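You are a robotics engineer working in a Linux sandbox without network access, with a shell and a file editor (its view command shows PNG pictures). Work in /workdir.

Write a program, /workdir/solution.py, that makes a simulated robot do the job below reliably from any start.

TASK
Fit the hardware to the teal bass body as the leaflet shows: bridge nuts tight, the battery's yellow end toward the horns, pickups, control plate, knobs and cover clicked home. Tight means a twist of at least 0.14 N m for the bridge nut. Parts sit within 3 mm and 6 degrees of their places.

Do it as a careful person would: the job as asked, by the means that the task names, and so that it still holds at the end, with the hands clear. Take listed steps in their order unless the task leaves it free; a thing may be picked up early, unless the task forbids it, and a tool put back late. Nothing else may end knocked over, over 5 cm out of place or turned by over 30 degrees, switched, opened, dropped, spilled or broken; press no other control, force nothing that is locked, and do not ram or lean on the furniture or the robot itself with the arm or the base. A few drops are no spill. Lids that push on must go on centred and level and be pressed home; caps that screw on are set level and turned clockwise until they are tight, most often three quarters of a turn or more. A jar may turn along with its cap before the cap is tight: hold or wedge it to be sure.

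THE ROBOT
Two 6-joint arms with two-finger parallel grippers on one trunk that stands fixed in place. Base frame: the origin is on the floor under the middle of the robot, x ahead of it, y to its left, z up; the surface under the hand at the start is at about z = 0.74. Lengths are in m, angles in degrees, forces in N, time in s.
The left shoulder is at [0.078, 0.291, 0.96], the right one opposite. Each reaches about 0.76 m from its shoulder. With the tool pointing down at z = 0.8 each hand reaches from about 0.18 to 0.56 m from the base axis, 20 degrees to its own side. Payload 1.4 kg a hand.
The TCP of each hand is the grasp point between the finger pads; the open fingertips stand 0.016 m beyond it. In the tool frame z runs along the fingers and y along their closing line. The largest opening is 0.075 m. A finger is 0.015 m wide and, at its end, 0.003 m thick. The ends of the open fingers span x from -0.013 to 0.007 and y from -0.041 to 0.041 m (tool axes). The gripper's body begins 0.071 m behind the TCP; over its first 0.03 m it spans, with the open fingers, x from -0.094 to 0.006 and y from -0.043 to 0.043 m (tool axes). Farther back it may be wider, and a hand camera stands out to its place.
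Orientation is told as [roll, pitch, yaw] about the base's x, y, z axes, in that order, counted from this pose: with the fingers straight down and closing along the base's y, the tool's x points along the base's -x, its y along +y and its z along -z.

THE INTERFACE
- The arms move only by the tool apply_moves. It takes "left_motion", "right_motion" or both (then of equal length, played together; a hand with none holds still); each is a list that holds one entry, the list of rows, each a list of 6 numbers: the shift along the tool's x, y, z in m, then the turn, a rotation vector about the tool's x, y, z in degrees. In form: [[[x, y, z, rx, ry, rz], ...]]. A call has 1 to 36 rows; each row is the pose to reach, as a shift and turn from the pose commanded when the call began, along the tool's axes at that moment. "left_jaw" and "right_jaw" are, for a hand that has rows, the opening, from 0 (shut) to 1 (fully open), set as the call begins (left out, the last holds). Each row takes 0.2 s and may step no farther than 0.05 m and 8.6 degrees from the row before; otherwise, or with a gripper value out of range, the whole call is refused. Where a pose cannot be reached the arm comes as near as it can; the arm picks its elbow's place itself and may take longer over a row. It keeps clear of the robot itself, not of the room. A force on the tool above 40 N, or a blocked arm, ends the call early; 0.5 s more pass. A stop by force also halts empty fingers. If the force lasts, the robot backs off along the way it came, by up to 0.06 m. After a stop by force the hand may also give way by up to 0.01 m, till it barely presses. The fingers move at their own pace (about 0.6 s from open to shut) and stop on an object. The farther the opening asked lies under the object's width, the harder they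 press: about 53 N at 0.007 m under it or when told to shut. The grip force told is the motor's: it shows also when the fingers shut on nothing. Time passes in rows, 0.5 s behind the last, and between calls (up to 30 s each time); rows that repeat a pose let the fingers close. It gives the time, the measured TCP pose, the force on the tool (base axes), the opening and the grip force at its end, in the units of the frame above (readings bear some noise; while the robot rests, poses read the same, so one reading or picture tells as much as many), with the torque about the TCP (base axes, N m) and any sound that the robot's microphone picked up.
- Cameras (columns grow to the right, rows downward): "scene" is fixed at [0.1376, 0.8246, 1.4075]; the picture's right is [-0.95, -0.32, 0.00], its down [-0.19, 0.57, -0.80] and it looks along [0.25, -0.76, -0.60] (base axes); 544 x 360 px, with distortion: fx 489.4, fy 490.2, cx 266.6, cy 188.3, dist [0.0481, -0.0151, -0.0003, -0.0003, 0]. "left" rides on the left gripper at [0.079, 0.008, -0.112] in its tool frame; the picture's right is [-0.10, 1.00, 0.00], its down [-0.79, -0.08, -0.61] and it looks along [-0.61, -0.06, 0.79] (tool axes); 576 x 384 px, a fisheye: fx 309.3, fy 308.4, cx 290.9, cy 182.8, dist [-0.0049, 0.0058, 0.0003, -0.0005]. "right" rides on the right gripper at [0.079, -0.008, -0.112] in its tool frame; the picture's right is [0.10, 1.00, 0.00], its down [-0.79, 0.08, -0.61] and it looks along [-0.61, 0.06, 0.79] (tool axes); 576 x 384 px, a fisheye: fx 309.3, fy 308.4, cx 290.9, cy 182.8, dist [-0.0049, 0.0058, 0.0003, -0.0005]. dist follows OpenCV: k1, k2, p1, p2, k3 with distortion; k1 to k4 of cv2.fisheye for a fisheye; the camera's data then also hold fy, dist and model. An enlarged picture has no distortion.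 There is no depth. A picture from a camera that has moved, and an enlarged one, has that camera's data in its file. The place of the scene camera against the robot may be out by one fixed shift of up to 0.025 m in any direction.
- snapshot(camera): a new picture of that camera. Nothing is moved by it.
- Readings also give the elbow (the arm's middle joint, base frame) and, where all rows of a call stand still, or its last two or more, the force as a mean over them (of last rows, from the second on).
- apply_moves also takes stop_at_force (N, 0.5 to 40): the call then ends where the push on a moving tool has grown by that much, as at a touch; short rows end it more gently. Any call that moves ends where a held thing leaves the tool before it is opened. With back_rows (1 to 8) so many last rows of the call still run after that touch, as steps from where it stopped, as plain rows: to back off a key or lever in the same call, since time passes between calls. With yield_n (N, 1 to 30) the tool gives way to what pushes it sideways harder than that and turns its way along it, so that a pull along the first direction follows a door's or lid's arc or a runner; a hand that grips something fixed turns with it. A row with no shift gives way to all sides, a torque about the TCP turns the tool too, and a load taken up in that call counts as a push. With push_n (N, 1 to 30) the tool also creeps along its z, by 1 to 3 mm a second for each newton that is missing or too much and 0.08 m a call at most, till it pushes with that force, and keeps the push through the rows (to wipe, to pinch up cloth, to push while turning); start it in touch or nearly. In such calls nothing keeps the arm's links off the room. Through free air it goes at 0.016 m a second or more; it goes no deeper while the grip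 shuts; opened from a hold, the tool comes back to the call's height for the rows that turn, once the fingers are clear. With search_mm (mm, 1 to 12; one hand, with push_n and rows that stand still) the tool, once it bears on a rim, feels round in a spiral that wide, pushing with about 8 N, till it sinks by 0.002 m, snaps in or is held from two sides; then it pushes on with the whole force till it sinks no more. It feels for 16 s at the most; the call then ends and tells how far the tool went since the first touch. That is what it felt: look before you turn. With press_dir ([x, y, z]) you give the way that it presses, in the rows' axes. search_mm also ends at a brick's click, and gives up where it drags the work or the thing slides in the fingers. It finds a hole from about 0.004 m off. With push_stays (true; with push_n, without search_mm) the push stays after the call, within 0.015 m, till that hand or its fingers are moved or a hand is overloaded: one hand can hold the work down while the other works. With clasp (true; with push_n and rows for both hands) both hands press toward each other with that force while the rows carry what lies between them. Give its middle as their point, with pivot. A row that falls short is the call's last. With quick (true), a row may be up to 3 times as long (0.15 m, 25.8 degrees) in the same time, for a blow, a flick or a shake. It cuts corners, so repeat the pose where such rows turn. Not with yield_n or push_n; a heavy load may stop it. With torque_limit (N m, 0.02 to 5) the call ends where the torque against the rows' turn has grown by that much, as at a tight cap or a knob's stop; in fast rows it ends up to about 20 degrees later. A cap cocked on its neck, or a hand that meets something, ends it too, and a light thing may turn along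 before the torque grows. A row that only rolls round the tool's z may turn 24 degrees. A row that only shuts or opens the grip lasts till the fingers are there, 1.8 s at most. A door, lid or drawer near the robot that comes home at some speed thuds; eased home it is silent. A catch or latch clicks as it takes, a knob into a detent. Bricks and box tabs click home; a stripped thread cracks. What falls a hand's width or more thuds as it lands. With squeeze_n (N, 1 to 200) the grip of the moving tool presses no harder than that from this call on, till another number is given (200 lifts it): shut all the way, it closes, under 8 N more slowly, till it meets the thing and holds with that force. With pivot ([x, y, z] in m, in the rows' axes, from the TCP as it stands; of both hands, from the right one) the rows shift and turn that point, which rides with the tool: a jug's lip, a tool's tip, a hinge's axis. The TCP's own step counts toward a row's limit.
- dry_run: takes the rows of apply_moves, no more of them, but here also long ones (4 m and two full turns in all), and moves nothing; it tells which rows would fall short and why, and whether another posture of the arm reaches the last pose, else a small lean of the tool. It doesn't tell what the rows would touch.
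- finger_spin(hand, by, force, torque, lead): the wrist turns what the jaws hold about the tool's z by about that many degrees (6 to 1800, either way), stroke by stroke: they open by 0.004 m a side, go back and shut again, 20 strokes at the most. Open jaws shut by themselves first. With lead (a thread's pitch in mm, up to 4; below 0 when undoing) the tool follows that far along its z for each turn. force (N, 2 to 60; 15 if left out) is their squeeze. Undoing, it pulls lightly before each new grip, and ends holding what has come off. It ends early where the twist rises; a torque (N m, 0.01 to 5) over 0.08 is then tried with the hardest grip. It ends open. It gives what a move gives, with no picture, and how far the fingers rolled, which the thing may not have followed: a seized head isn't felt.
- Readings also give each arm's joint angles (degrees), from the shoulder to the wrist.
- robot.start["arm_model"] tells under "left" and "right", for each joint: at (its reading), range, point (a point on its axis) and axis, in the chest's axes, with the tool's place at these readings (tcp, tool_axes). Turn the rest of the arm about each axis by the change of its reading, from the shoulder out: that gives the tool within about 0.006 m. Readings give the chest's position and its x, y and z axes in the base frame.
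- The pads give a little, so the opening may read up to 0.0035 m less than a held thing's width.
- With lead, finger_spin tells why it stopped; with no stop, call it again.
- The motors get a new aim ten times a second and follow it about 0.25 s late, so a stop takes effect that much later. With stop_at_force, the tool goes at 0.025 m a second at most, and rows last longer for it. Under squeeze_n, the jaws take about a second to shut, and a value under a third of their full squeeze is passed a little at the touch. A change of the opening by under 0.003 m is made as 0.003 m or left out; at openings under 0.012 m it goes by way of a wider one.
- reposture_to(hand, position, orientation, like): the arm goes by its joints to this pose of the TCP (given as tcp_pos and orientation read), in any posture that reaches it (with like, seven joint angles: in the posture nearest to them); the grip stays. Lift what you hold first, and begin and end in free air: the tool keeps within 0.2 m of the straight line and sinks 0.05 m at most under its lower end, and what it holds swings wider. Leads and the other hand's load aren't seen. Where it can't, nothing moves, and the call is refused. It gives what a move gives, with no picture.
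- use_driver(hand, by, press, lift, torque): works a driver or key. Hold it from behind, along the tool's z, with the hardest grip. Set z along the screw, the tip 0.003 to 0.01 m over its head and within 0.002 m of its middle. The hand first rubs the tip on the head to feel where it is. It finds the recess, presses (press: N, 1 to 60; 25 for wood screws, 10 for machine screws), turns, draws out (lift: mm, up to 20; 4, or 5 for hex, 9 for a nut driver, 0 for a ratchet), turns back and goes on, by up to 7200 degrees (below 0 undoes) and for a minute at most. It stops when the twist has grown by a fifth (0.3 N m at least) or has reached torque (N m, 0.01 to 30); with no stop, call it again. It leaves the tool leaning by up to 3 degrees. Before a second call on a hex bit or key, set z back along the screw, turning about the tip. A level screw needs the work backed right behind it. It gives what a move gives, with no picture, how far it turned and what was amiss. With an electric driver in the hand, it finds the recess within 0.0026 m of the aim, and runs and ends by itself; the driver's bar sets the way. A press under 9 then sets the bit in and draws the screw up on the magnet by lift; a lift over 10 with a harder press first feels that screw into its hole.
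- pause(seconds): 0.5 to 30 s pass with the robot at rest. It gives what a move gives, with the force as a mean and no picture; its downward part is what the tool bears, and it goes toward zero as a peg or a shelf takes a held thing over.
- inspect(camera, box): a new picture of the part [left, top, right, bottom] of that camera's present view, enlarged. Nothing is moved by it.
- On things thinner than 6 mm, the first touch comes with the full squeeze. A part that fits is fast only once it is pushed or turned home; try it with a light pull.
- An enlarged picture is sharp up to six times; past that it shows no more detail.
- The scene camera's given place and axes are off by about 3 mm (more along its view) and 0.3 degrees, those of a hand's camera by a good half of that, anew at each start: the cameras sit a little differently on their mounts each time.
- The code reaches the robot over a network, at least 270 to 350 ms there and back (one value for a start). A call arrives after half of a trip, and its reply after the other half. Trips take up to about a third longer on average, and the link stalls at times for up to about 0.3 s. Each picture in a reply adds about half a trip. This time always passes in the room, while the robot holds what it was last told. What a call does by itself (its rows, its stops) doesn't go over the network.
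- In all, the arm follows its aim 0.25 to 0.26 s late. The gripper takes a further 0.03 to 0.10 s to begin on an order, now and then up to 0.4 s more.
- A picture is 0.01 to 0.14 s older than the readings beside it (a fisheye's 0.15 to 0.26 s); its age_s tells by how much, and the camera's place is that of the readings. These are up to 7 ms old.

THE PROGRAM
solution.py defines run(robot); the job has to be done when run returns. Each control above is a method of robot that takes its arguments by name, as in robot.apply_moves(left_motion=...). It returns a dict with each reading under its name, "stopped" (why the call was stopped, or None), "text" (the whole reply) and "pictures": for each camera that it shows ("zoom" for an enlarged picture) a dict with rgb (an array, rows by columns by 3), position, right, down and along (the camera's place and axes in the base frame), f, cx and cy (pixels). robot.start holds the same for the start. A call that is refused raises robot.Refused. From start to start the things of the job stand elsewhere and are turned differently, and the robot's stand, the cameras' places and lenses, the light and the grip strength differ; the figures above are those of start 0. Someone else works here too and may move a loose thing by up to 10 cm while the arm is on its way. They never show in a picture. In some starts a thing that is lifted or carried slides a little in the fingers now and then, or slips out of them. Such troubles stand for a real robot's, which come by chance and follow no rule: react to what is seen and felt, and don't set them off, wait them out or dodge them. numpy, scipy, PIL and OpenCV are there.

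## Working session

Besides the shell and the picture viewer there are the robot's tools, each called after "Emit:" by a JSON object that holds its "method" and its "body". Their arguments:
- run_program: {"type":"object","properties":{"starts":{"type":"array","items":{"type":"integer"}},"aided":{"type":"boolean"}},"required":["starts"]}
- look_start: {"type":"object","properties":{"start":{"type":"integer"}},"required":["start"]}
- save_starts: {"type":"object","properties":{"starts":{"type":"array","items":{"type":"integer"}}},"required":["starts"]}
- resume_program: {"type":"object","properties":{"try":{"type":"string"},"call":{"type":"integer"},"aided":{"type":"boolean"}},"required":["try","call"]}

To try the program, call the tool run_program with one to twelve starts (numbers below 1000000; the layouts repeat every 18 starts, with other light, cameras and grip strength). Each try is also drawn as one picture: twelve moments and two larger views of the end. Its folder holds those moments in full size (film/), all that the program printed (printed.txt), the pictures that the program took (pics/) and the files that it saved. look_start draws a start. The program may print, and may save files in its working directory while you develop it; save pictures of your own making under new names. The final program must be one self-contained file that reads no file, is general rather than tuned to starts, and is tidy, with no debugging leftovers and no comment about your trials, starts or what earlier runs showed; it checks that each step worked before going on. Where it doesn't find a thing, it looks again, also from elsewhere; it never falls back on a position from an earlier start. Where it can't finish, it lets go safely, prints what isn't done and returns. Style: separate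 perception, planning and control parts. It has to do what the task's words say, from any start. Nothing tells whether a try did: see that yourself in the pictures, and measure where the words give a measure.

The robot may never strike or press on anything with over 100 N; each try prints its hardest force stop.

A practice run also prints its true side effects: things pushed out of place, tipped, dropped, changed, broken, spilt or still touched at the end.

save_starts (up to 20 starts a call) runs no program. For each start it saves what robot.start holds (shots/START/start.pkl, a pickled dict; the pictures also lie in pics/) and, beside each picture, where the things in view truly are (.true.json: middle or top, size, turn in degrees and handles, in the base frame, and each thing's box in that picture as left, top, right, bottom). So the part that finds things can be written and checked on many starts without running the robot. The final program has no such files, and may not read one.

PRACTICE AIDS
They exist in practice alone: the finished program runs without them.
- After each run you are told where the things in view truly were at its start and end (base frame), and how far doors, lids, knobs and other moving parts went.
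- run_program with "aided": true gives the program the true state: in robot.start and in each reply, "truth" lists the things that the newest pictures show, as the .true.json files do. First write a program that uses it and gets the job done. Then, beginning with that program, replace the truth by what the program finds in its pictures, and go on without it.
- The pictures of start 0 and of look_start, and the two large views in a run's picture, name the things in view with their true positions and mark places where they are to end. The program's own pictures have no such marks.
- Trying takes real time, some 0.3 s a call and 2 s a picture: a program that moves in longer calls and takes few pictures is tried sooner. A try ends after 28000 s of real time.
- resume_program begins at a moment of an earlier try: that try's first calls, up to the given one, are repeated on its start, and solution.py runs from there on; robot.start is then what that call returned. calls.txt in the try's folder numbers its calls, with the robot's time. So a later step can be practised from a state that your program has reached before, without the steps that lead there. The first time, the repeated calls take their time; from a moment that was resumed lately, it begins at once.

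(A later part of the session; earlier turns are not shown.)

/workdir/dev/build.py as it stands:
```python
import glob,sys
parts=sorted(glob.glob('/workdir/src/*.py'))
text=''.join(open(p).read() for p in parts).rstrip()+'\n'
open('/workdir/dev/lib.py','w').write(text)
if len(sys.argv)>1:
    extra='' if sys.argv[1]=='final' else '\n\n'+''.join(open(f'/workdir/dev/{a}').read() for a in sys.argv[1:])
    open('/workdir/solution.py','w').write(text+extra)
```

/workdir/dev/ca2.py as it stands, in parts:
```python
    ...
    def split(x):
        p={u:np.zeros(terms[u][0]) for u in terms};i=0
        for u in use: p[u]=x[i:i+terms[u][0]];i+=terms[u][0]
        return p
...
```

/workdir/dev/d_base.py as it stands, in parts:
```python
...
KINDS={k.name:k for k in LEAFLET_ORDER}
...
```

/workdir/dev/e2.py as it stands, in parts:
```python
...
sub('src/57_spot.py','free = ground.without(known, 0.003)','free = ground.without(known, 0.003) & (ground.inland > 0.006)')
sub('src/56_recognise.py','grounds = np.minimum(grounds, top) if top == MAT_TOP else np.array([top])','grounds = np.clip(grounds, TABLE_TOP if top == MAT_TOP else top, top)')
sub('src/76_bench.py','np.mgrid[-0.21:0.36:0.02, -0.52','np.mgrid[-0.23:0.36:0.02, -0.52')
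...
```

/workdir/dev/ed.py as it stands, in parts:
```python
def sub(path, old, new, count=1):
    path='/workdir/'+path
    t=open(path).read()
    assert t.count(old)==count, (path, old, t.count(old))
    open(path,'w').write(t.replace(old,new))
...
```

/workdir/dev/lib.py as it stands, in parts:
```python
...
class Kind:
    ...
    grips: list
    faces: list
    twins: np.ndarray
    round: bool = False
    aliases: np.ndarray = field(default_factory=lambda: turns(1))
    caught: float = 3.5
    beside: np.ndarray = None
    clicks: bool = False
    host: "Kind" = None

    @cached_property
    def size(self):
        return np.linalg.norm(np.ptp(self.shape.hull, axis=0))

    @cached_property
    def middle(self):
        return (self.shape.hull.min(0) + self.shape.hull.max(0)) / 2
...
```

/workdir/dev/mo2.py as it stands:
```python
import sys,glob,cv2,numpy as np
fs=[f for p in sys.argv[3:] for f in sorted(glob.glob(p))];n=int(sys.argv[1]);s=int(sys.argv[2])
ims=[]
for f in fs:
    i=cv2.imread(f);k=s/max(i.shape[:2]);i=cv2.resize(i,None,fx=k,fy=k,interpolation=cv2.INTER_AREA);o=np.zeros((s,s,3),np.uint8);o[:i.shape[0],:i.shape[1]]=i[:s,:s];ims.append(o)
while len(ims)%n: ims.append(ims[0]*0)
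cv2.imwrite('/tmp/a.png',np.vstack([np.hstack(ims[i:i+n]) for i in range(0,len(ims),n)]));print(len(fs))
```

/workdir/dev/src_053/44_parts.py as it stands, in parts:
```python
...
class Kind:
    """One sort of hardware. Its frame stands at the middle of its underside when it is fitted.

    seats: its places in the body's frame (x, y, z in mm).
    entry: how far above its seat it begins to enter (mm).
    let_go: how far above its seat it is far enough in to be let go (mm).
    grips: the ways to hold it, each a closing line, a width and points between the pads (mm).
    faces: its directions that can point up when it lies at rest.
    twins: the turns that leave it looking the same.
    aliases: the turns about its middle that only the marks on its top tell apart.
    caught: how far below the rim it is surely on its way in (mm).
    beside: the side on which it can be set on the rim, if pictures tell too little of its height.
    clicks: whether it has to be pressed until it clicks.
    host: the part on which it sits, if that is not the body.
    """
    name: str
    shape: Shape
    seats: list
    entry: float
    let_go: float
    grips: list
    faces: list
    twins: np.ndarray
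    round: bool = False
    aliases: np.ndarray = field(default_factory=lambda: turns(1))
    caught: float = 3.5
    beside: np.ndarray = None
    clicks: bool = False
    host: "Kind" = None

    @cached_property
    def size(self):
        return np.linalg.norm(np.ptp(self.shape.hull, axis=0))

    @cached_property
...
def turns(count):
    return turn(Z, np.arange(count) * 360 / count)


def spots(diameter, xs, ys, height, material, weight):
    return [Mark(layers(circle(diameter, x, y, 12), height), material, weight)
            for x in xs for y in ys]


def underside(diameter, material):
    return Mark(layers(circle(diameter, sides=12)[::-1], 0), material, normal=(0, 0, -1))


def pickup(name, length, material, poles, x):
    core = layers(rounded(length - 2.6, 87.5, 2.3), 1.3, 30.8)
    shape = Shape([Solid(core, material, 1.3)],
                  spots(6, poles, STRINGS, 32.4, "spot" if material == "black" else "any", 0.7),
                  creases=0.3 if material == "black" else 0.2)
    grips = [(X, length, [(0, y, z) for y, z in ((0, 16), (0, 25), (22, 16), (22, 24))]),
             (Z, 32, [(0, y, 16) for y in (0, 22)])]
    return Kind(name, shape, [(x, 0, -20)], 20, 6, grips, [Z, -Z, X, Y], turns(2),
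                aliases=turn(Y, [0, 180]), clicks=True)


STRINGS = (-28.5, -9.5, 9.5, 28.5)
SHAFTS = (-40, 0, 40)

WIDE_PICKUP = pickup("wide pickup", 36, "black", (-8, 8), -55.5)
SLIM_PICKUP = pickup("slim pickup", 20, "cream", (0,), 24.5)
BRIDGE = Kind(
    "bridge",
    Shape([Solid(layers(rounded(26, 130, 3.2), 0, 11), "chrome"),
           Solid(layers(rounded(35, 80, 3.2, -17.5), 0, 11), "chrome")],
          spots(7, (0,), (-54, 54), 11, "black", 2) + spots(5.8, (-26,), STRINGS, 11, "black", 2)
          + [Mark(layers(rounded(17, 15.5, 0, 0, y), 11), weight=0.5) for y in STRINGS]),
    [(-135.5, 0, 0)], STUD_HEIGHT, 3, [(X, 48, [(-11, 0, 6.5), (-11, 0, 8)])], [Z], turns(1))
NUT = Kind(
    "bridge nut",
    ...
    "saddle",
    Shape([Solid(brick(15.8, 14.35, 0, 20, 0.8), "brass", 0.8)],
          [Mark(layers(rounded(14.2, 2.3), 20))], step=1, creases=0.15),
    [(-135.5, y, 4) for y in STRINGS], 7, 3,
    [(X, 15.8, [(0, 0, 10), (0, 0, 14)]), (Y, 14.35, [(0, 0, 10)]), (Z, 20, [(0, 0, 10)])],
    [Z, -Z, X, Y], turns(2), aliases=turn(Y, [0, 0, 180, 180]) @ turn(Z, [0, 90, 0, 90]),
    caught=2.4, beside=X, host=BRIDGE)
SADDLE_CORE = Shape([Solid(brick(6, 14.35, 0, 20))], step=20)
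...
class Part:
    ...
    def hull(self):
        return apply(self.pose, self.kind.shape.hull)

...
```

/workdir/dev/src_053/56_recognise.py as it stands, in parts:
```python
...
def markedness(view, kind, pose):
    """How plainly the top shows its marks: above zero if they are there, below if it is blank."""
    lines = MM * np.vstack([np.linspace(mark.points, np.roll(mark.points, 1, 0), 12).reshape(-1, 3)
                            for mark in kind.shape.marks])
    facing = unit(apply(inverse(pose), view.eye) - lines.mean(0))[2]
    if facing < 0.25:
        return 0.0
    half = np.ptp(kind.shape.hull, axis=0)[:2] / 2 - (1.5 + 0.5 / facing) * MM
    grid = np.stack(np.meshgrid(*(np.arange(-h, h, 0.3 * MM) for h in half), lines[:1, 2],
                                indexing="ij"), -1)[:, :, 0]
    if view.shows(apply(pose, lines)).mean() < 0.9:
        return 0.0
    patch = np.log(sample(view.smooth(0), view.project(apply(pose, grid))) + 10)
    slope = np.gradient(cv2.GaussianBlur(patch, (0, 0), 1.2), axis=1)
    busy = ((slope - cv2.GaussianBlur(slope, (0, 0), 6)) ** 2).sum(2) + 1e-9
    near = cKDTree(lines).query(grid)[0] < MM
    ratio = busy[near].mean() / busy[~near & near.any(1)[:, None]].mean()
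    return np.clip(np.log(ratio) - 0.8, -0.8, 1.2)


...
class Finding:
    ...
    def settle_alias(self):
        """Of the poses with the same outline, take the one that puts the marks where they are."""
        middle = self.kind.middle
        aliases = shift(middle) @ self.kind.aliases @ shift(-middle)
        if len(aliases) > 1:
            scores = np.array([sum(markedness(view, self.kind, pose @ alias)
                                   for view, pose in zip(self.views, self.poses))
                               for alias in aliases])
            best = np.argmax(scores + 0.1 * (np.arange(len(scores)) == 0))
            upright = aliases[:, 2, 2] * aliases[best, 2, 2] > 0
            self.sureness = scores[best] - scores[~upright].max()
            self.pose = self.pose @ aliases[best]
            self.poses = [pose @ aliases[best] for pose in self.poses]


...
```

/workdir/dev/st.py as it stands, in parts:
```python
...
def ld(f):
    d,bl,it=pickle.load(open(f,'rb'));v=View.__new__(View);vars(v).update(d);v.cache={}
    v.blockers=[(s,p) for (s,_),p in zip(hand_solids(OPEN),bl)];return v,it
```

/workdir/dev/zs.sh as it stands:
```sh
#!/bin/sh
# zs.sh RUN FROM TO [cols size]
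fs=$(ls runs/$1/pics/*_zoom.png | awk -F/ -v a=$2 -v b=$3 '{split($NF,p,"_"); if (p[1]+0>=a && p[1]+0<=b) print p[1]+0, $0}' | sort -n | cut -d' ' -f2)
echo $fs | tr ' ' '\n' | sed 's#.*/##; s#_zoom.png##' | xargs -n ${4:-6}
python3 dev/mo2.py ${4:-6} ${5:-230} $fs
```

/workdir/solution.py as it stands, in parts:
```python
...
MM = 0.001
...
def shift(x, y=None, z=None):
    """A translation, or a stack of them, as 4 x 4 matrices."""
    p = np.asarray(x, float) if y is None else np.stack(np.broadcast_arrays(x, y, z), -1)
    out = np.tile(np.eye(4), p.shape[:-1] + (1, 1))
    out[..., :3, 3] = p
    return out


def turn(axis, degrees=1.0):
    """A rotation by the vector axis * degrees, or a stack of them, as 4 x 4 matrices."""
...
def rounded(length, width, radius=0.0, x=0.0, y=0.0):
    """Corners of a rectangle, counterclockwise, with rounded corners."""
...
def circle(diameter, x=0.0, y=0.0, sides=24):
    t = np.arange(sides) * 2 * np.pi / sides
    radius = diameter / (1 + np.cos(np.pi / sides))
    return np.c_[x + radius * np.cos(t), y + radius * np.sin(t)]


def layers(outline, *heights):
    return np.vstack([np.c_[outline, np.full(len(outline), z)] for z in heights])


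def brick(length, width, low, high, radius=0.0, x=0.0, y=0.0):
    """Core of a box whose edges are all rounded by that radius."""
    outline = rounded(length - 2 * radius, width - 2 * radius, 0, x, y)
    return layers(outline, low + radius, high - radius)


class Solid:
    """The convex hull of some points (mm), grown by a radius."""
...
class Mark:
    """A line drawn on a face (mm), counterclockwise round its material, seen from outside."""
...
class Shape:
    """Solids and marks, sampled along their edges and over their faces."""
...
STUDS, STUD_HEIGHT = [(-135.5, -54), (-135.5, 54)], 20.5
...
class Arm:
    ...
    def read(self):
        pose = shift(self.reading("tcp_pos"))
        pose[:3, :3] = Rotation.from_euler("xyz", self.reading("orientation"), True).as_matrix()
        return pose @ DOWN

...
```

```bash
cd /workdir; cat src/60_terrain.py; cat src/40_models.py
```

```text
# ======================================================================================
# Planning: room for the arm
# ======================================================================================

def from_platform(points):
    """How far each point is from the robot's platform."""
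    box = PLATFORM.solids[0].corners
    return np.linalg.norm(points - np.clip(points, box.min(0), box.max(0)), axis=-1)


def near_overhang(points, radius):
    """Which points are within that radius of the platform's front, which overhangs the table."""
    near = np.abs(points[..., 0] - PLATFORM_FRONT + 0.01) < 0.01 + radius
    near[near] = from_platform(points[near]) < radius
    return near


class Terrain:
    """The height of what stands in each cell of the workplace, and tool poses that fared ill."""

    GRID = Grid(0.002)

    def __init__(self, heights, shunned=()):
        self.heights, self.shunned, self.cache = heights, shunned, {}

    @classmethod
    def flat(cls, height):
        return cls(np.full(cls.GRID.shape, height, np.float32))

    @classmethod
    def around(cls, mat, body, brink):
        """The table, the mat, the leaflet, the robot's platform and the bare body."""
        ground = cls.flat(TABLE_TOP).plus([(MAT, mat), (LEAFLET, mat), (SURROUNDINGS, mat),
                                           (PLATFORM_CORE, np.eye(4))])
        off_table = cls.GRID.points(0)[..., 0] < brink - 0.004
        ground.heights[off_table & (ground.heights < MAT_TOP)] = 0.6
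        along = unit(np.gradient(BODY_OUTLINE, axis=0))
        outline = BODY_OUTLINE + BODY_FILLET * along[:, ::-1] * [1, -1]
        for points, top in [(outline, BODY_TOP), *product(HOLLOWS, [HOLLOW_FLOOR])]:
            cls.GRID.fill(ground.heights, apply(body, layers(points, 0) * MM), top)
        return ground.plus([(BODY, body)])

    def plus(self, placed):
        """This terrain with some shapes standing in it."""
        heights, grid = self.heights.copy(), self.GRID
        for shape, pose in placed:
            for solid in shape.solids:
                corners, pad = apply(pose, solid.corners), solid.radius + grid.cell
                (x0, y0), (x1, y1) = (grid.index(p) for p in (corners.min(0) - pad,
                                                              corners.max(0) + pad))
                places = grid.place(np.stack(np.mgrid[x0:x1 + 1, y0:y1 + 1], -1))
                planes = solid.planes @ inverse(pose)
                rise = np.where(np.abs(planes[:, 2]) < 1e-6, 1e-6, planes[:, 2])
                spare = 0.4 * grid.cell * np.linalg.norm(planes[:, :2], axis=1)
                levels = (spare - planes[:, 3] - places @ planes[:, :2].T) / rise
                top = np.where(rise > 0, levels, np.inf).min(-1)
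                inside = top >= np.where(rise < 0, levels, -np.inf).max(-1)
                patch = heights[x0:x1 + 1, y0:y1 + 1]
                patch[inside] = np.maximum(patch, top)[inside]
        return Terrain(heights, self.shunned)

    def height(self, points, radius=0.0):
        """The greatest height within that radius of each point."""
        cells = round(radius / self.GRID.cell)
        if cells not in self.cache:
            pool = 1 if cells < 5 else 2 if cells < 12 else 4
            heights = cv2.dilate(self.heights, np.ones((pool, pool), np.uint8), anchor=(0, 0))
            disc = cv2.getStructuringElement(cv2.MORPH_ELLIPSE, (2 * (cells // pool) + 1,) * 2)
            self.cache[cells] = (Grid(pool * self.GRID.cell),
                                 cv2.dilate(heights[::pool, ::pool], disc))
        grid, heights = self.cache[cells]
        return heights[grid.index(points)]

    def clears(self, points, radius, rise=None):
        """Whether all points of each set keep that far from the terrain, sideways and upward."""
        above = points[..., 2] - self.height(points, radius) > (radius if rise is None else rise)
        return (above & ~near_overhang(points, radius)).all(-1)

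    def hides(self, eyes, points, margin=0.0):
        """Whether the terrain stands in the way from an eye to a point; tall things count wider."""
        share = np.linspace(0.17, 0.95, 26)[:, None] ** 2
        way = points[..., None, :] + (eyes - points)[..., None, :] * share
        wide = self.height(way, 0.006)
        heights = np.where(wide > BODY_TOP + 0.05, wide, self.height(way))
        return ((way[..., 2] < heights + margin - 0.002) | near_overhang(way, 0.005)).any(-1)

    def level_room(self, height):
        """For each cell, how far the ground around it stays level at that height."""
        even = (np.abs(self.heights - height) < 0.001).astype(np.uint8)
        return cv2.distanceTransform(even, cv2.DIST_L2, 5) * self.GRID.cell


def dotted(corners, spacing):
    """Points along a line through these corners (mm)."""
    return MM * np.vstack([np.linspace(a, b, 2 + int(np.linalg.norm(np.subtract(b, a)) / spacing))
                           for a, b in zip(corners, corners[1:])])


FINGER_END = np.vstack([dotted([(7, top, -10), (7, tip, 16), (-7, tip, 16), (-25, top, -10)], 4)
                        for tip, top in ((0, 0), (2.4, 6.8))]
                       + [dotted([(0, 3, 12), (-9, 6.8, -10)], 5)])
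FINGER_ROOT = np.vstack([dotted([(7, y2, -60), (7, y1, -27), (7, y0, -12), (-27, y0, -12),
                                 (-41, y1, -27), (-70, y2, -41), (-95, y2, -44)], 9)
                         for y0, y1, y2 in ((0, 1, 3), (7, 13.5, 24))])
HAND_BLOCK = np.vstack([dotted([(7, 45, z), (7, -45, z), (-95, -45, z), (-95, 45, z), (7, 45, z)],
                               14) for z in (-60, -82)])
CAMERA_STALK = dotted([(85, 0, -121), (0, 0, -125)], 20)
HAND_MOTOR = dotted([(-44, 0, -105), (-44, 0, -180)], 25)
FINGER_GUARD = dotted([(7, 2, 14), (7, 5, -10), (6, 25, -55), (6, 25, -70), (-92, 25, -70),
                       (-92, 25, -55), (-25, 5, -10), (-7, 2, 14)], 6)
CAMERA_GUARD = apply(shift(0.085, 0, -0.125) @ turn(Y, -37.6),
                     np.array(list(product((-1, 0, 1), repeat=3))) * (15, 9, 11) * MM)


def finger_points(tools, points, opening):
    half = np.asarray(opening, float).reshape(-1, 1, 1) / 2 * tools[:, None, :3, 1]
    return np.concatenate([apply(tools, points) + half,
                           apply(tools, points * [1, -1, 1]) - half], 1)


def hand_fits(terrain, tools, opening, margin=0.0):
    """Whether the hand is clear at each of these poses; the fingertips may come very near."""
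    opening = np.broadcast_to(opening, len(tools))
    fits = np.ones(len(tools), bool)
    for points, on_finger, radius, rise in (
            (CAMERA_STALK, False, 0.02, 0.02), (HAND_MOTOR, False, 0.038, 0.035),
            (FINGER_END, True, 0.002, 0.0012), (FINGER_ROOT, True, 0.006, 0.004),
            (HAND_BLOCK, False, 0.008, 0.006)):
        placed = (finger_points(tools[fits], points, opening[fits]) if on_finger
                  else apply(tools[fits], points))
        fits[fits] = terrain.clears(placed, radius + margin, rise + margin)
    return fits


def allowed(arm, q, opening, margin=0.0):
    """Whether the robot, which goes by its readings, lets the hand so near to its own body."""
    tools = arm.ideal.forward(arm.reading(q))
    hand = np.concatenate([finger_points(tools, FINGER_GUARD, np.maximum(opening, 0.034)),
                           apply(tools, CAMERA_GUARD + 0.008 * arm.side * Y)], 1)
    aside, above = np.linalg.norm((hand - arm.base)[..., :2], axis=2), hand[..., 2] - 1.0
    from_column = np.hypot((aside - 0.068).clip(0), above.clip(0))
    return np.minimum(from_platform(hand), from_column).min(1) > 0.005 + margin


def arm_fits(terrain, arm, q, opening, margin=0.0, load=None, slack=2):
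    """Whether the arm can stand at each of these true angles, clear of everything."""
    fits = arm.slack(q) > slack
    elbow, wrist, palm, tools = arm.links(q[fits])
    share = np.linspace(0, 1, 6)[:, None]
    fore = wrist[:, None, :3, 3] * (1 - share) + elbow[:, None, :3, 3] * share
    motor = apply(palm, np.array([(-0.065, 0, 0), (-0.03, 0, 0), (0, 0, -0.035)]))
    free = terrain.clears(np.concatenate([fore, motor], 1), 0.038 + margin)
    upper = elbow[:, None, :3, 3] * share + arm.base * (1 - share)
    outliers = apply(tools, np.array([CAMERA_STALK[0], (0, 0, 0), (-0.09, 0, -0.06)]))
    free &= np.linalg.norm(upper[:, :, None] - outliers[:, None], axis=-1).min((1, 2)) > 0.08
    if load is not None:
        free &= terrain.clears(apply(tools, load), 0.004 + margin, margin)
    opening = np.broadcast_to(opening, len(q))
    free[free] = hand_fits(terrain, tools[free], opening[fits][free], margin)
    fits[fits] = free
    fits[fits] = allowed(arm, q[fits], opening[fits], min(margin / 3, 0.004))
    return fits


def can_press(arm, tools, points, force=27):
    """Whether the robot would let its arm aim far enough beyond each pose to press that hard."""
    q = arm.pressing(tools, points, force)
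    return (arm.slack(q) > 2) & allowed(arm, q, 0.04, 0.002)


def between(first, last, step=2.0):
    return np.linspace(first, last, 2 + int(np.abs(last - first).max() / step))


def plan_route(terrain, arm, start, goal, opening, load=None, margin=0.012):
    """Angles by which the arm passes from start to goal; near a tight end it may come closer."""
    def fits(q, margin):
        return arm_fits(terrain, arm, q, opening, margin, load, -9).all()

    ends = np.array([start, goal])
    rooms = [next((room for room in (margin, margin / 2) if fits(end[None], room)), 0)
             for end in ends]

    def free(first, last):
        q = between(first, last, 1.2)
        away = np.abs(q - ends[:, None]).max(2)
        nearest, away = away.argmin(0), away.min(0)
        return fits(q[away > 8], margin) and all(
            fits(q[(nearest == k) & (away <= 8) & (away > (0 if room else 2))], 0.6 * room)
            for k, room in enumerate(rooms))

    if free(start, goal):
        return [start, goal]
    rng = np.random.default_rng(0)
    stops = []
    for end, q in zip(arm.forward(ends), ends):
        inward = unit((arm.base - end[:3, 3]) * [1, 1, 0])
        moves = np.array([up * Z + back * inward for up in (0.03, 0.06, 0.1, 0.15)
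                          for back in (0, 0.05, -0.05)])
        moves = np.vstack([moves, -np.outer((0.04, 0.08), end[:3, 2])])
        raised = arm.solve(shift(moves) @ end)
        stops.append([q] + [r for r in raised[arm_fits(terrain, arm, raised, opening, margin, load)]
                            if free(q, r)])
    ways = [[start, a, b, goal] for a in stops[0] for b in stops[1]]
    for spread in (0, 15, 30):
        if spread:
            ways = [[start, a, (a + b) / 2 + rng.normal([0, -10, 0, 0, 0, 0], spread), b, goal]
                    for a, b in ([some[rng.integers(len(some))] for some in stops]
                                 for _ in range(120))]
        for way in sorted(ways, key=lambda way: np.linalg.norm(np.diff(way, axis=0), axis=1).sum()):
            if all(free(a, b) for a, b in zip(way[1:-2], way[2:-1])):
                return way
    return None


def travel(first, last):
    return np.abs((last - first) * [1, 1, 1, 0.7, 0.7, 0.4]).max(-1) / 100


def in_sight(terrain, arm, lens, q, targets):
    """Which targets the open hand's camera shows at each of these angles, and the rays to it.

    The lens is a view of that camera, placed in the tool's frame.
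    """
    tools = arm.forward(q)
    pixels = lens.project(apply(inverse(tools), targets))
    shown = ((pixels > 12) & (pixels < lens.size - 12)).all(-1)
    column, row = np.clip(pixels, 0, lens.size - 1).astype(int).transpose(2, 0, 1)
    eyes = apply(tools, lens.eye[None])
    return shown & lens.clear()[row, column] & ~terrain.hides(eyes, targets[None]), eyes - targets


def sight_options(terrain, arm, lens, targets, distances, margin, rng, count=2500):
    """Random postures that aim the hand's camera at the targets, and what each shows of them."""
    aims = targets[rng.integers(len(targets), size=(3, count))].mean(0)
    lean = turn(Z, rng.uniform(0, 360, count)) @ turn(X, 50 * np.sqrt(rng.random(count)))
    aside = turn(Y, rng.normal(0, 8, count)) @ turn(X, rng.uniform(-20, -6, count))
    cameras = (shift(aims) @ lean @ shift(0, 0, rng.uniform(*distances, count)) @ DOWN
               @ turn(Z, rng.uniform(0, 360, count)) @ aside)
    q = arm.solve(cameras @ inverse(lens.pose))
    q = q[(arm.slack(q) > 6) & arm_fits(terrain, arm, q, OPEN, margin)][:400]
    return q, *in_sight(terrain, arm, lens, q, targets)


def vantage(terrain, arm, lens, q, targets, rng):
    """If the targets are hidden at these angles, the nearest ones at which they show."""
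    if terrain.hides(apply(arm.forward(q), lens.eye), targets).mean() < 0.2:
        return None
    tries = q + rng.normal(size=(8000, 6)) * rng.uniform(2, 20, (8000, 1))
    tries = tries[(arm.slack(tries) > 4) & arm_fits(terrain, arm, tries, OPEN, 0.012)]
    shown, rays = in_sight(terrain, arm, lens, tries, targets)
    costs = (np.linalg.norm(tries - q, axis=1) + 150 * (1 - shown.mean(1))
             + 200 * np.linalg.norm(rays[:, 0], axis=1))
    return tries[costs.argmin()] if len(tries) else None


# ======================================================================================
# Models: the hand, the bass body and its hardware
# ======================================================================================

TIP = 0.016
OPEN = 0.075

# Sections of a finger (mm): tool z, far and near edge along x, inner and outer face along y.
FINGER_SECTIONS = [(15, -6.9, 7.2, 0.1, 2.35), (-10.6, -25.2, 7.2, 0.1, 6.8),
                   (-27, -41.2, 7.2, 1.5, 13.5), (-43, -70.4, 2.3, 3.1, 23.9),
                   (-62, -95, 7, 3.1, 26)]


def finger_shape(side, sections):
    return Shape([Solid([(x, side * y, z) for z, far, near, inner, outer in pair
                         for x in (far, near) for y in (inner, outer)], "black")
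                  for pair in zip(sections, sections[1:])], step=1.5, creases=0)


FINGERS = {side: finger_shape(side, FINGER_SECTIONS) for side in (1, -1)}
FINGER_ENDS = {side: finger_shape(side, FINGER_SECTIONS[:3]) for side in (1, -1)}
RAILS = Shape([Solid(brick(104, 90, -100, -61, x=-44), "black")], step=50)


def hand_solids(opening):
    """What a hand's own camera sees of it, in the tool's frame."""
    return [(FINGERS[s], shift(0, s * opening / 2, 0)) for s in (1, -1)] + [(RAILS, np.eye(4))]


def spline(points, parts=4):
    points, count = np.array(points, float), len(points)
    run = np.r_[0, np.cumsum(np.linalg.norm(np.diff(points, axis=0), axis=1) ** 0.5)]
    at = np.interp(np.linspace(0, count - 1, parts * (count - 1) + 1), np.arange(count), run)
    return CubicSpline(run, points)(at)


# The body's frame has its origin in the top face and x toward the horns.
BODY_HEIGHT, BODY_FILLET = 0.040, 4.7
BODY_OUTLINE = spline([
    (152.4, 27.7), (146.1, 34.6), (136.7, 42.6), (136.3, 59.2), (149.7, 71.5), (170.5, 80.3),
    (190.5, 87.9), (194.1, 95), (184.1, 103.6), (159.9, 107.3), (125.2, 105.9), (90.5, 99),
    (55.1, 93.9), (19.9, 99.4), (-15.3, 111.2), (-50.3, 123.6), (-89.9, 127), (-124.6, 120.1),
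    (-157.6, 97.5), (-181.6, 63.4), (-194, 19.5), (-197.4, -25), (-192.8, -64.2),
    (-175.4, -96.6), (-147.6, -120.7), (-99.8, -132.8), (-60.6, -129.8), (-20.7, -117.9),
    (19.2, -102.9), (54.9, -96.2), (90.3, -101), (119.9, -103.3), (146.9, -99.1),
    (157.3, -90.4), (150.2, -79.8), (135.6, -68.5), (123.7, -54.6), (128.3, -39.4),
    (141.5, -31.9), (152.4, -30.7)])
NECK_POCKET = np.array([(150, 27.9), (87.5, 27.9), (84.5, 24.9), (84.5, -24.9), (87.5, -27.9),
                        (150, -27.9)])
CAVITIES = [rounded(37.2, 91.2, 3.4, -55.5), rounded(21.2, 91.2, 3.4, 24.5),
            rounded(109.2, 23.2, 4.3, -85.5, -100)]
HOLLOWS = CAVITIES + [NECK_POCKET]
STUDS, STUD_HEIGHT = [(-135.5, -54), (-135.5, 54)], 20.5
BOX, BOX_HEIGHT = (-75.5, 95), 8

BODY = Shape(
    [Solid(layers(circle(4.8, *stud, 12), 0, STUD_HEIGHT), "chrome") for stud in STUDS]
    + [Solid(brick(56.1, 24.7, 0, BOX_HEIGHT, 0, *BOX), "black")],
    [Mark(layers(cavity, 0), "black") for cavity in CAVITIES]
    + [Mark(layers(BODY_OUTLINE, -BODY_FILLET), "teal", 0.5, closed=False, fillet=BODY_FILLET),
       Mark(layers(NECK_POCKET, 0), weight=0.5, closed=False),
       Mark(layers(rounded(50.5, 19.1, 0, *BOX), BOX_HEIGHT), "black")], step=2.5)
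BODY_BLOCK = Shape([Solid(layers(BODY_OUTLINE[::4] * 1.03, -40, 0))], step=50)


# The mat's frame has its origin in the top face, 159 mm behind the front edge, and x toward
# the leaflet. The platform is the robot's own, in the base frame.
TABLE_TOP, MAT_TOP = 0.74, 0.752
BODY_TOP = MAT_TOP + BODY_HEIGHT
HOLLOW_FLOOR = BODY_TOP - 0.02
MAT = Shape([Solid(brick(525, 779, -12, 0, x=103.5))], step=6, creases=1)
LEAFLET = Shape([Solid([(x, y, z) for x, z in ((171.4, 0), (325.5, 272.5), (360, 0))
                        for y in (-211, 211)])], step=6, creases=1)
MAT_LINES = Shape(LEAFLET.solids, [Mark(layers(rounded(517, 771, 0, 103.5), 0), "grey")], 6, 1)
SURROUNDINGS = Shape([Solid(brick(700, 500, -12, 70, x=100, y=side * 820)) for side in (1, -1)]
                     + [Solid(brick(500, 2000, -12, 270, x=630))], step=200)
PLATFORM_FRONT = 0.1605
COLUMNS = [Solid(layers(circle(100, 60, y, 12), 860, 1000)) for y in (-300, 300)]
PLATFORM = Shape([Solid(brick(2 * PLATFORM_FRONT / MM, 920, 799, 860))] + COLUMNS, step=200)
PLATFORM_CORE = Shape([Solid(brick(288, 920, 799, 860))] + COLUMNS, step=200)
```

```bash
cd /workdir; dev/zs.sh 054_start155 325 400 6 230; sed -n '335,345p' runs/054_start155/calls.txt | cut -c1-200; ls runs/053_start13[89]/v_*study* runs/053_start14*/v_*study* | wc -l; grep -h "study.*bridge (" runs/05[23]_*/log.txt | head -30
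```

```text
327 331 334 348 350 352
354 357 360 364 369 371
381 387 389 393 397
17
335 1007.6 s apply_moves
336 1009.1 s apply_moves
337 1011.1 s apply_moves
338 1012.8 s apply_moves
339 1015.0 s apply_moves
340 1015.4 s inspect
341 1021.7 s apply_moves
342 1022.0 s inspect
343 1026.1 s apply_moves
344 1027.6 s apply_moves
345 1029.2 s apply_moves
199
  study [279|700] bridge (361 339 758) T0 s1.00 n 2 sup 0.70 col 1.00 sure 9.0
  study [277|628] bridge (386 277 758) T0 s1.00 n 3 sup 0.72 col 1.00 sure 9.0
  study [342|794] bridge (329 148 758) T0 s1.00 n 2 sup 0.68 col 0.99 sure 9.0
  study [272|645] bridge (371 297 758) T0 s1.00 n 2 sup 0.68 col 1.00 sure 9.0
  study [260|503] bridge (327 250 758) T0 s1.00 n 2 sup 0.78 col 1.00 sure 9.0
  study [220|645] bridge (426 199 758) T0 s1.00 n 2 sup 0.75 col 0.99 sure 9.0
  study [272|1420] bridge (632 349 758) T0 s1.00 n 3 sup 0.70 col 1.00 sure 9.0
  study [256|1439] bridge (397 196 758) T0 s1.00 n 2 sup 0.68 col 1.00 sure 9.0
  study [222|1465] bridge (294 205 758) T0 s1.00 n 3 sup 0.75 col 1.00 sure 9.0
  study [254|1577] bridge (383 229 758) T0 s1.00 n 2 sup 0.75 col 1.00 sure 9.0
  study [265|1535] bridge (288 241 758) T0 s1.00 n 2 sup 0.65 col 1.00 sure 9.0
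  study [235|1308] bridge (374 247 758) T0 s1.00 n 2 sup 0.70 col 1.00 sure 9.0
  study [258|1504] bridge (209 329 758) T0 s1.00 n 3 sup 0.71 col 1.00 sure 9.0
  study [243|1359] bridge (378 299 758) T0 s1.00 n 2 sup 0.76 col 1.00 sure 9.0
  study [240|1528] bridge (398 129 759) T1 s1.00 n 3 sup 0.65 col 0.99 sure 9.0
  study [253|1314] bridge (277 249 758) T0 s1.00 n 2 sup 0.74 col 1.00 sure 9.0
  study [245|1406] bridge (374 245 758) T0 s1.00 n 2 sup 0.77 col 1.00 sure 9.0
  study [257|1509] bridge (360 382 758) T0 s1.00 n 3 sup 0.73 col 1.00 sure 9.0
  study [286|1613] bridge (409 252 758) T0 s1.00 n 2 sup 0.76 col 1.00 sure 9.0
```

View /tmp/a.png

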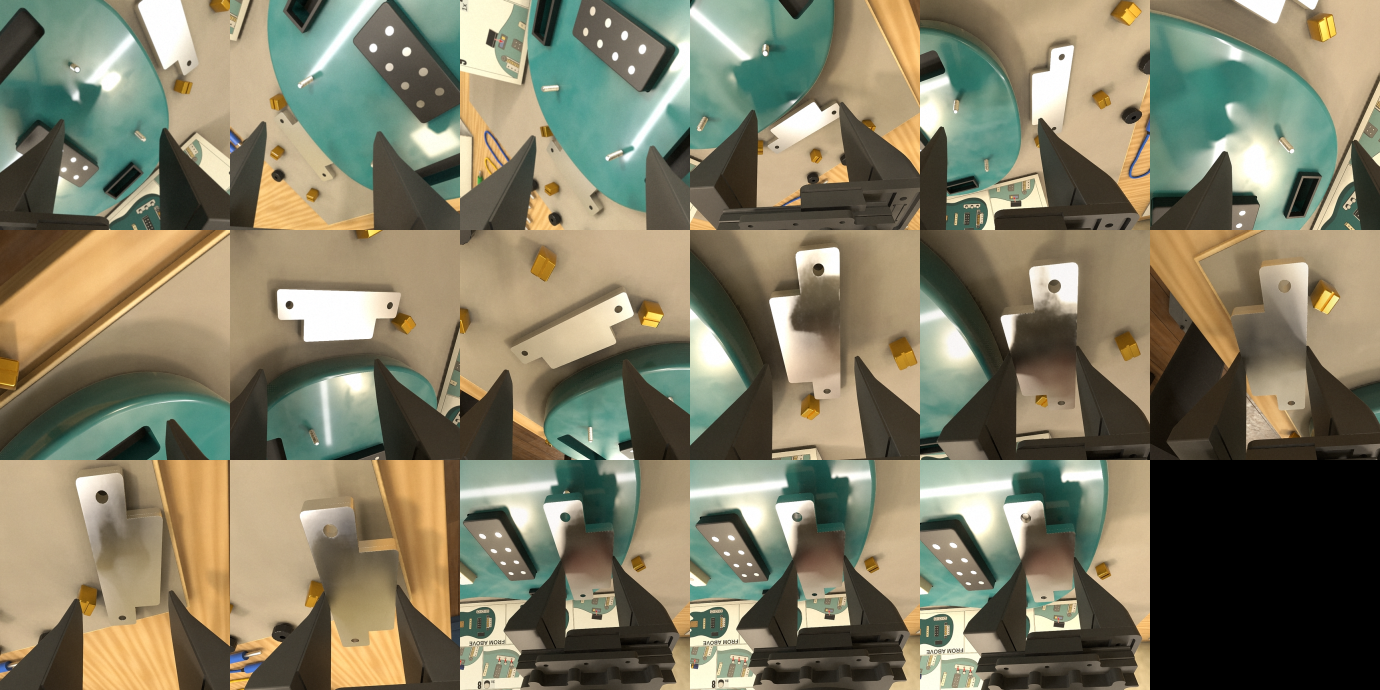

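```bash
cd /workdir; sed -n 1,189p src/30_shapes.py
```

```text
# ======================================================================================
# Models: shapes made of convex solids, with the edges that a camera can see of them
# ======================================================================================

# How the colour changes from a material to what usually lies beside it (red, green, blue).
CONTRAST = {"black": (1, 1, 1), "brass": (-1, -0.4, 1.4), "yellow": (-1, -0.4, 1.4),
            "blue": (1, 0.5, -1.2), "cream": (-1, -1, -0.5), "teal": (1, -0.5, -0.3),
            "spot": (-1, -1, -1), "grey": (1, 0.3, -0.7),
            "chrome": (0, 0, 0), "steel": (0, 0, 0), "any": (0, 0, 0)}


def rounded(length, width, radius=0.0, x=0.0, y=0.0):
    """Corners of a rectangle, counterclockwise, with rounded corners."""
    arc = np.radians(np.linspace(0, 90, 5 if radius else 1))
    points = [np.c_[x + sx * (length / 2 - radius) + radius * np.cos(arc + k * np.pi / 2),
                    y + sy * (width / 2 - radius) + radius * np.sin(arc + k * np.pi / 2)]
              for k, (sx, sy) in enumerate([(1, 1), (-1, 1), (-1, -1), (1, -1)])]
    return np.vstack(points)


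def circle(diameter, x=0.0, y=0.0, sides=24):
    t = np.arange(sides) * 2 * np.pi / sides
    radius = diameter / (1 + np.cos(np.pi / sides))
    return np.c_[x + radius * np.cos(t), y + radius * np.sin(t)]


def layers(outline, *heights):
    return np.vstack([np.c_[outline, np.full(len(outline), z)] for z in heights])


def brick(length, width, low, high, radius=0.0, x=0.0, y=0.0):
    """Core of a box whose edges are all rounded by that radius."""
    outline = rounded(length - 2 * radius, width - 2 * radius, 0, x, y)
    return layers(outline, low + radius, high - radius)


class Solid:
    """The convex hull of some points (mm), grown by a radius."""

    def __init__(self, points, material="any", radius=0.0):
        hull = ConvexHull(np.asarray(points, float) * MM)
        self.material, self.radius = material, radius * MM
        self.corners = hull.points[hull.vertices]
        self.facets = hull.points[hull.simplices]
        self.normals = hull.equations[:, :3]
        self.planes = np.unique(hull.equations.round(7), axis=0) - [0, 0, 0, self.radius]
        self.creases = []
        for i, others in enumerate(hull.neighbors):
            for k, j in enumerate(others):
                if j > i and angle(self.normals[i], self.normals[j]) > 1:
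                    a, b = hull.points[np.delete(hull.simplices[i], k)]
                    self.creases.append((a, b, self.normals[i], self.normals[j]))

    def depth(self, points):
        """How far the points lie inside (below zero: about how far outside)."""
        return -(points @ self.planes[:, :3].T + self.planes[:, 3]).max(-1)

    def hides(self, eye, points, margin=0.0):
        rate = (points - eye) @ self.planes[:, :3].T
        start = self.planes[:, :3] @ eye + self.planes[:, 3] - margin
        when = -start / np.where(np.abs(rate) < 1e-12, 1e-12, rate)
        enter = np.where(rate < 0, when, 0).max(-1)
        return enter < np.where(rate < 0, 1, np.minimum(when, 1)).min(-1)


@dataclass
class Mark:
    """A line drawn on a face (mm), counterclockwise round its material, seen from outside."""
    points: np.ndarray
    material: str = "any"
    weight: float = 1.0
    normal: tuple = (0, 0, 1)
    closed: bool = True
    fillet: float = 0.0


@dataclass
class Edges:
    points: np.ndarray
    along: np.ndarray
    outward: np.ndarray
    weight: np.ndarray
    contrast: np.ndarray

    def __getitem__(self, keep):
        return Edges(*(column[keep] for column in vars(self).values()))


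class Shape:
    """Solids and marks, sampled along their edges and over their faces."""

    def __init__(self, solids, marks=(), step=2.0, creases=0.5):
        self.solids, self.marks, self.step = list(solids), list(marks), step * MM
        rows = []
        for owner, solid in enumerate(self.solids):
            for a, b, first, second in solid.creases:
                sharp = creases if angle(first, second) > 50 else 0.0
                rows += self._sample(a, b, first, second, solid.radius, 1.0, sharp, owner,
                                     solid.material)
        for mark in marks:
            points, normal = mark.points * MM, np.array(mark.normal, float)
            count = len(points) - (not mark.closed)
            for a, b in zip(points[:count], np.roll(points, -1, 0)):
                rows += self._sample(a, b, normal, unit(np.cross(b - a, normal)),
                                     mark.fillet * MM, mark.weight, 0.0, -1, mark.material)
        columns = [np.array(column) for column in zip(*rows)]
        point, _, first, second, radius, _, _, owners, _ = columns
        materials = np.array([solid.material for solid in self.solids] + [""])[owners]
        keep = np.ones(len(rows), bool)
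        for owner, solid in enumerate(self.solids):
            one, other = (solid.depth(point + a * (radius[:, None] + 0.2 * MM) - b * 0.2 * MM) > 0
                          for a, b in ((first, second), (second, first)))
            buried = np.where(materials == solid.material, one | other, one & other)
            keep &= ~buried | np.isin(owners, (owner, -1))
        (self.point, self.along, self.first, self.second, self.radius, self.weight, self.sharp,
         self.owner, self.contrast) = (column[keep] for column in columns)
        if self.solids:
            self._sample_faces()

    def _sample(self, a, b, first, second, radius, weight, sharp, owner, material):
        length = np.linalg.norm(b - a)
        count = max(1, round(length / self.step))
        share = weight * length / count / self.step
        return [(a + (b - a) * (k + 0.5) / count, unit(b - a), first, second, radius, share,
                 sharp, owner, unit(CONTRAST[material])) for k in range(count)]

    def _sample_faces(self, count=240):
        facets = np.vstack([solid.facets for solid in self.solids])
        normals = np.vstack([solid.normals for solid in self.solids])
        owners = np.concatenate([[k] * len(s.facets) for k, s in enumerate(self.solids)])
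        area = np.linalg.norm(np.cross(facets[:, 1] - facets[:, 0], facets[:, 2] - facets[:, 0]),
                              axis=1)
        pick = np.searchsorted(np.cumsum(area) / area.sum(), (np.arange(count) + 0.5) / count)
        mix = np.random.default_rng(0).dirichlet([1.5] * 3, count)
        radius = np.array([solid.radius for solid in self.solids])[owners[pick], None]
        points = (facets[pick] * mix[..., None]).sum(1) + radius * normals[pick]
        free = np.max([s.depth(points + 0.2 * MM * normals[pick]) for s in self.solids], 0) < 0
        self.skin, self.skin_normal = points[free], normals[pick][free]
        self.skin_owner = owners[pick][free]
        self.hull = np.vstack([solid.corners + solid.radius * 0.85 * np.sign(
            solid.corners - solid.corners.mean(0)) for solid in self.solids])
        self.reach = np.linalg.norm(self.hull, axis=1).max()

    def depth(self, points):
        return np.max([solid.depth(points) for solid in self.solids], 0)

    def hides(self, eye, points, margin=0.0):
        hidden = np.zeros(len(points), bool)
        for solid in self.solids:
            hidden |= solid.hides(eye, points, margin)
        return hidden

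    def _unhidden(self, eye, points, owner):
        seen = np.ones(len(points), bool)
        for k, solid in enumerate(self.solids):
            others = owner != k
            if others.any():
                seen[others] &= ~solid.hides(eye, points[others], -0.15 * MM)
        return seen

    def edges(self, eye):
        """The outlines, creases and marks that show from this point of the shape's frame."""
        sight = unit(eye - self.point)
        a, b = (self.first * sight).sum(1), (self.second * sight).sum(1)
        mark = self.owner < 0
        rim = np.where(mark, (self.radius > 0) & (a > 0.1) & (b < 0.05), a * b < 0)
        flat = mark & (self.radius == 0) & (a > 0.15)
        crease = ~mark & (a > 0.12) & (b > 0.12) & (self.sharp > 0)
        keep = np.flatnonzero(rim | flat | crease)
        middle = unit(self.first[keep] + self.second[keep])
        side = unit(np.cross(self.along[keep], sight[keep]))
        side *= np.sign((side * middle).sum(1, keepdims=True))
        crease, flat = crease[keep], flat[keep]
        outward = np.where(crease[:, None], middle, side)
        points = self.point[keep] + self.radius[keep, None] * outward
        edges = Edges(points, self.along[keep],
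                      np.where(flat[:, None], self.second[keep], outward),
                      self.weight[keep] * np.where(crease, self.sharp[keep], 1.0),
                      self.contrast[keep] * ~crease[:, None])
        return edges[self._unhidden(eye, points, self.owner[keep])]

    def faces(self, eye):
        """Points of the faces that show from there, and the solid that each lies on."""
        facing = (unit(eye - self.skin) * self.skin_normal).sum(1) > 0.2
        points, owner = self.skin[facing], self.skin_owner[facing]
        seen = self._unhidden(eye, points, owner)
        return points[seen], owner[seen]
```

```bash
cd /workdir; cp -r src dev/src_054; cat dev/ed.py; cat > /tmp/e1.py <<'E'
from ed import *
sub('src/44_parts.py','''    aliases: the turns about its middle that only the marks on its top tell apart.
''','''    aliases: the turns about its middle that only the signs on its top tell apart.
    signs: the marks that its other faces lack.
''')
sub('src/44_parts.py','''    caught: float = 3.5
''','''    signs: list = ()
    caught: float = 3.5
''')
sub('src/44_parts.py','''def underside(diameter, material):
    return Mark(layers(circle(diameter, sides=12)[::-1], 0), material, normal=(0, 0, -1))
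''','''def underside(diameter, material, y=0.0, weight=1.0):
    return Mark(layers(circle(diameter, 0, y, 12)[::-1], 0), material, weight, (0, 0, -1))
''')
sub('src/44_parts.py','''                aliases=turn(Y, [0, 180]), clicks=True)
''','''                aliases=turn(Y, [0, 180]), signs=shape.marks, clicks=True)
''')
sub('src/44_parts.py','''SHAFTS = (-40, 0, 40)
''','''SHAFTS = (-40, 0, 40)
STRING_HOLES = spots(5.8, (-26,), STRINGS, 11, "black", 2)
GROOVE = [Mark(layers(rounded(14.2, 2.3), 20))]
''')
sub('src/44_parts.py','''          spots(7, (0,), (-54, 54), 11, "black", 2) + spots(5.8, (-26,), STRINGS, 11, "black", 2)
          + [Mark(layers(rounded(17, 15.5, 0, 0, y), 11), weight=0.5) for y in STRINGS]),
    [(-135.5, 0, 0)], STUD_HEIGHT, 3, [(X, 48, [(-11, 0, 6.5), (-11, 0, 8)])], [Z], turns(1))
''','''          spots(7, (0,), (-54, 54), 11, "black", 2) + STRING_HOLES
          + [underside(7, "black", y, 2) for y in (-54, 54)]
          + [Mark(layers(rounded(17, 15.5, 0, 0, y), 11), weight=0.5) for y in STRINGS]),
    [(-135.5, 0, 0)], STUD_HEIGHT, 3, [(X, 48, [(-11, 0, 6.5), (-11, 0, 8)])], [Z, -Z], turns(1),
    aliases=turn(X, [0, 180]), signs=STRING_HOLES)
''')
sub('src/44_parts.py','''    Shape([Solid(brick(15.8, 14.35, 0, 20, 0.8), "brass", 0.8)],
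          [Mark(layers(rounded(14.2, 2.3), 20))], step=1, creases=0.15),
''','''    Shape([Solid(brick(15.8, 14.35, 0, 20, 0.8), "brass", 0.8)], GROOVE, step=1, creases=0.15),
''')
sub('src/44_parts.py','''    caught=2.4, beside=X, host=BRIDGE)''','''    signs=GROOVE, caught=2.4, beside=X, host=BRIDGE)''')
sub('src/56_recognise.py','''    """How plainly the top shows its marks: above zero if they are there, below if it is blank."""
    lines = MM * np.vstack([np.linspace(mark.points, np.roll(mark.points, 1, 0), 12).reshape(-1, 3)
                            for mark in kind.shape.marks])
''','''    """How plainly the top shows its signs: above zero if they are there, below if it is blank."""
    lines = MM * np.vstack([np.linspace(mark.points, np.roll(mark.points, 1, 0), 12).reshape(-1, 3)
                            for mark in kind.signs])
''')
sub('src/56_recognise.py','''    half = np.ptp(kind.shape.hull, axis=0)[:2] / 2 - (1.5 + 0.5 / facing) * MM
    grid = np.stack(np.meshgrid(*(np.arange(-h, h, 0.3 * MM) for h in half), lines[:1, 2],
                                indexing="ij"), -1)[:, :, 0]
''','''    border = (1.5 + 0.5 / facing) * MM
    low = np.maximum(lines.min(0) - 0.005, kind.shape.hull.min(0) + border)
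    high = np.minimum(lines.max(0) + 0.005, kind.shape.hull.max(0) - border)
    grid = np.stack(np.meshgrid(*(np.arange(low[k], high[k], 0.3 * MM) for k in (0, 1)),
                                lines[:1, 2], indexing="ij"), -1)[:, :, 0]
''')
sub('src/56_recognise.py','take the one that puts the marks where they are','take the one that puts the signs where they are')
E
cd dev && PYTHONPATH=. python3 /tmp/e1.py; cd ..; python3 dev/build.py; cmp solution.py dev/final_v2.py && echo solution-unchanged
cat > dev/br1.py <<'E'
from st import *
import re,importlib.util
spec=importlib.util.spec_from_file_location('old','/workdir/dev/final_v2.py');old=importlib.util.module_from_spec(spec);spec.loader.exec_module(old)
OLD={k.name:k for k in old.LEAFLET_ORDER}
res={}
for run in sorted(glob.glob('/workdir/runs/05[23]_*')):
    log=open(run+'/log.txt').read().split('\n')
    names=[re.search(r'\] ([a-z ]+) \(',l).group(1) for l in log if l.startswith(('  study','  NOT STUD'))]
    fs=sorted(glob.glob(run+'/v_*_study.pkl'),key=lambda f:int(f.split('/v_')[1].split('_')[0]))
    for n,f in zip(names,fs):
        k=KINDS[n]
        if not k.signs: continue
        v,(pose,)=ld(f);al=shift(k.middle)@k.aliases@shift(-k.middle)
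        res.setdefault(n,[]).append((round(markedness(v,k,pose),2),round(old.markedness(v,OLD[n],pose),2) if k is not BRIDGE else 0))
for n,r in res.items(): r=np.array(r);print(n,np.sort(r[:,0]),'maxdiff',np.abs(r[:,0]-r[:,1]).max())
E
export OMP_NUM_THREADS=1; python3 dev/br1.py
```

```text
def sub(path, old, new, count=1):
    path='/workdir/'+path
    t=open(path).read()
    assert t.count(old)==count, (path, old, t.count(old))
    open(path,'w').write(t.replace(old,new))
def between(path, first, last, new):
    """replace from the start of `first` up to (not including) `last`"""
    path='/workdir/'+path
    t=open(path).read()
    assert t.count(first)==1, (path, first, t.count(first))
    a=t.index(first);b=len(t) if last is None else t.index(last,a)
    open(path,'w').write(t[:a]+new+t[b:])
solution-unchangedTraceback (most recent call last):
  File "/workdir/dev/br1.py", line 3, in <module>
    spec=importlib.util.spec_from_file_location('old','/workdir/dev/final_v2.py');old=importlib.util.module_from_spec(spec);spec.loader.exec_module(old)
                                                                                                                            ~~~~~~~~~~~~~~~~~~~~~~~^^^^^
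  File "<frozen importlib._bootstrap_external>", line 1023, in exec_module
  File "<frozen importlib._bootstrap>", line 488, in _call_with_frames_removed
  File "/workdir/dev/final_v2.py", line 495, in <module>
    @dataclass(eq=False)
     ~~~~~~~~~^^^^^^^^^^
    return _process_class(cls, init, repr, eq, order, unsafe_hash,
                          frozen, match_args, kw_only, slots,
                          weakref_slot)
    and _is_type(type, cls, dataclasses, dataclasses.KW_ONLY,
        ~~~~~~~~^^^^^^^^^^^^^^^^^^^^^^^^^^^^^^^^^^^^^^^^^^^^^
                 _is_kw_only))):
                 ^^^^^^^^^^^^
    ns = sys.modules.get(cls.__module__).__dict__
         ^^^^^^^^^^^^^^^^^^^^^^^^^^^^^^^^^^^^^^^^
AttributeError: 'NoneType' object has no attribute '__dict__'. Did you mean: '__dir__'?
```

```bash
cd /workdir; sed -i 's/host: "Kind" = None/host: object = None/' src/44_parts.py; grep -n ': "' src/*.py | grep -v print | head; python3 dev/build.py; sed -i "s#^spec=importlib.*#import final_v2 as old#" dev/br1.py; export OMP_NUM_THREADS=1; python3 dev/br1.py; python3 - <<'E'
import importlib.util
spec=importlib.util.spec_from_file_location('x','/workdir/dev/lib.py');m=importlib.util.module_from_spec(spec);spec.loader.exec_module(m);print('loads')
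exec(open('/workdir/dev/lib.py').read(),{'__name__':'zzz'});print('execs')
E
```

```text
wide pickup [0.  0.  1.2 1.2 1.2 1.2 1.2 1.2 1.2 1.2 1.2 1.2 1.2 1.2 1.2 1.2 1.2 1.2 1.2 1.2 1.2 1.2] maxdiff 0.0
slim pickup [0.   0.   0.   0.   0.   0.   0.   0.   0.   0.   0.   0.   0.   0.51 0.73 1.2  1.2  1.2  1.2  1.2 ] maxdiff 0.1600000262260437
bridge [0.74 1.2  1.2  1.2  1.2  1.2  1.2  1.2  1.2  1.2  1.2  1.2  1.2  1.2  1.2  1.2  1.2  1.2  1.2  1.2 ] maxdiff 1.2000000476837158
saddle [0.   0.   0.   0.   0.   0.   0.   0.   0.45 0.46 0.51 0.57 0.62 0.73 0.75 0.76 0.77 0.79 0.84 0.85 0.86 0.87 0.87 0.9  0.92 0.93 0.93 0.99 0.99 1.01 1.02 1.03 1.05 1.07 1.09 1.1  1.15
 1.15 1.16 1.2  1.2  1.2  1.2  1.2  1.2  1.2  1.2  1.2  1.2  1.2  1.2  1.2  1.2  1.2  1.2  1.2  1.2  1.2  1.2  1.2  1.2  1.2  1.2  1.2  1.2  1.2  1.2  1.2  1.2  1.2  1.2  1.2  1.2  1.2
 1.2  1.2  1.2  1.2  1.2  1.2  1.2  1.2  1.2  1.2 ] maxdiff 0.0
loads
execs
```

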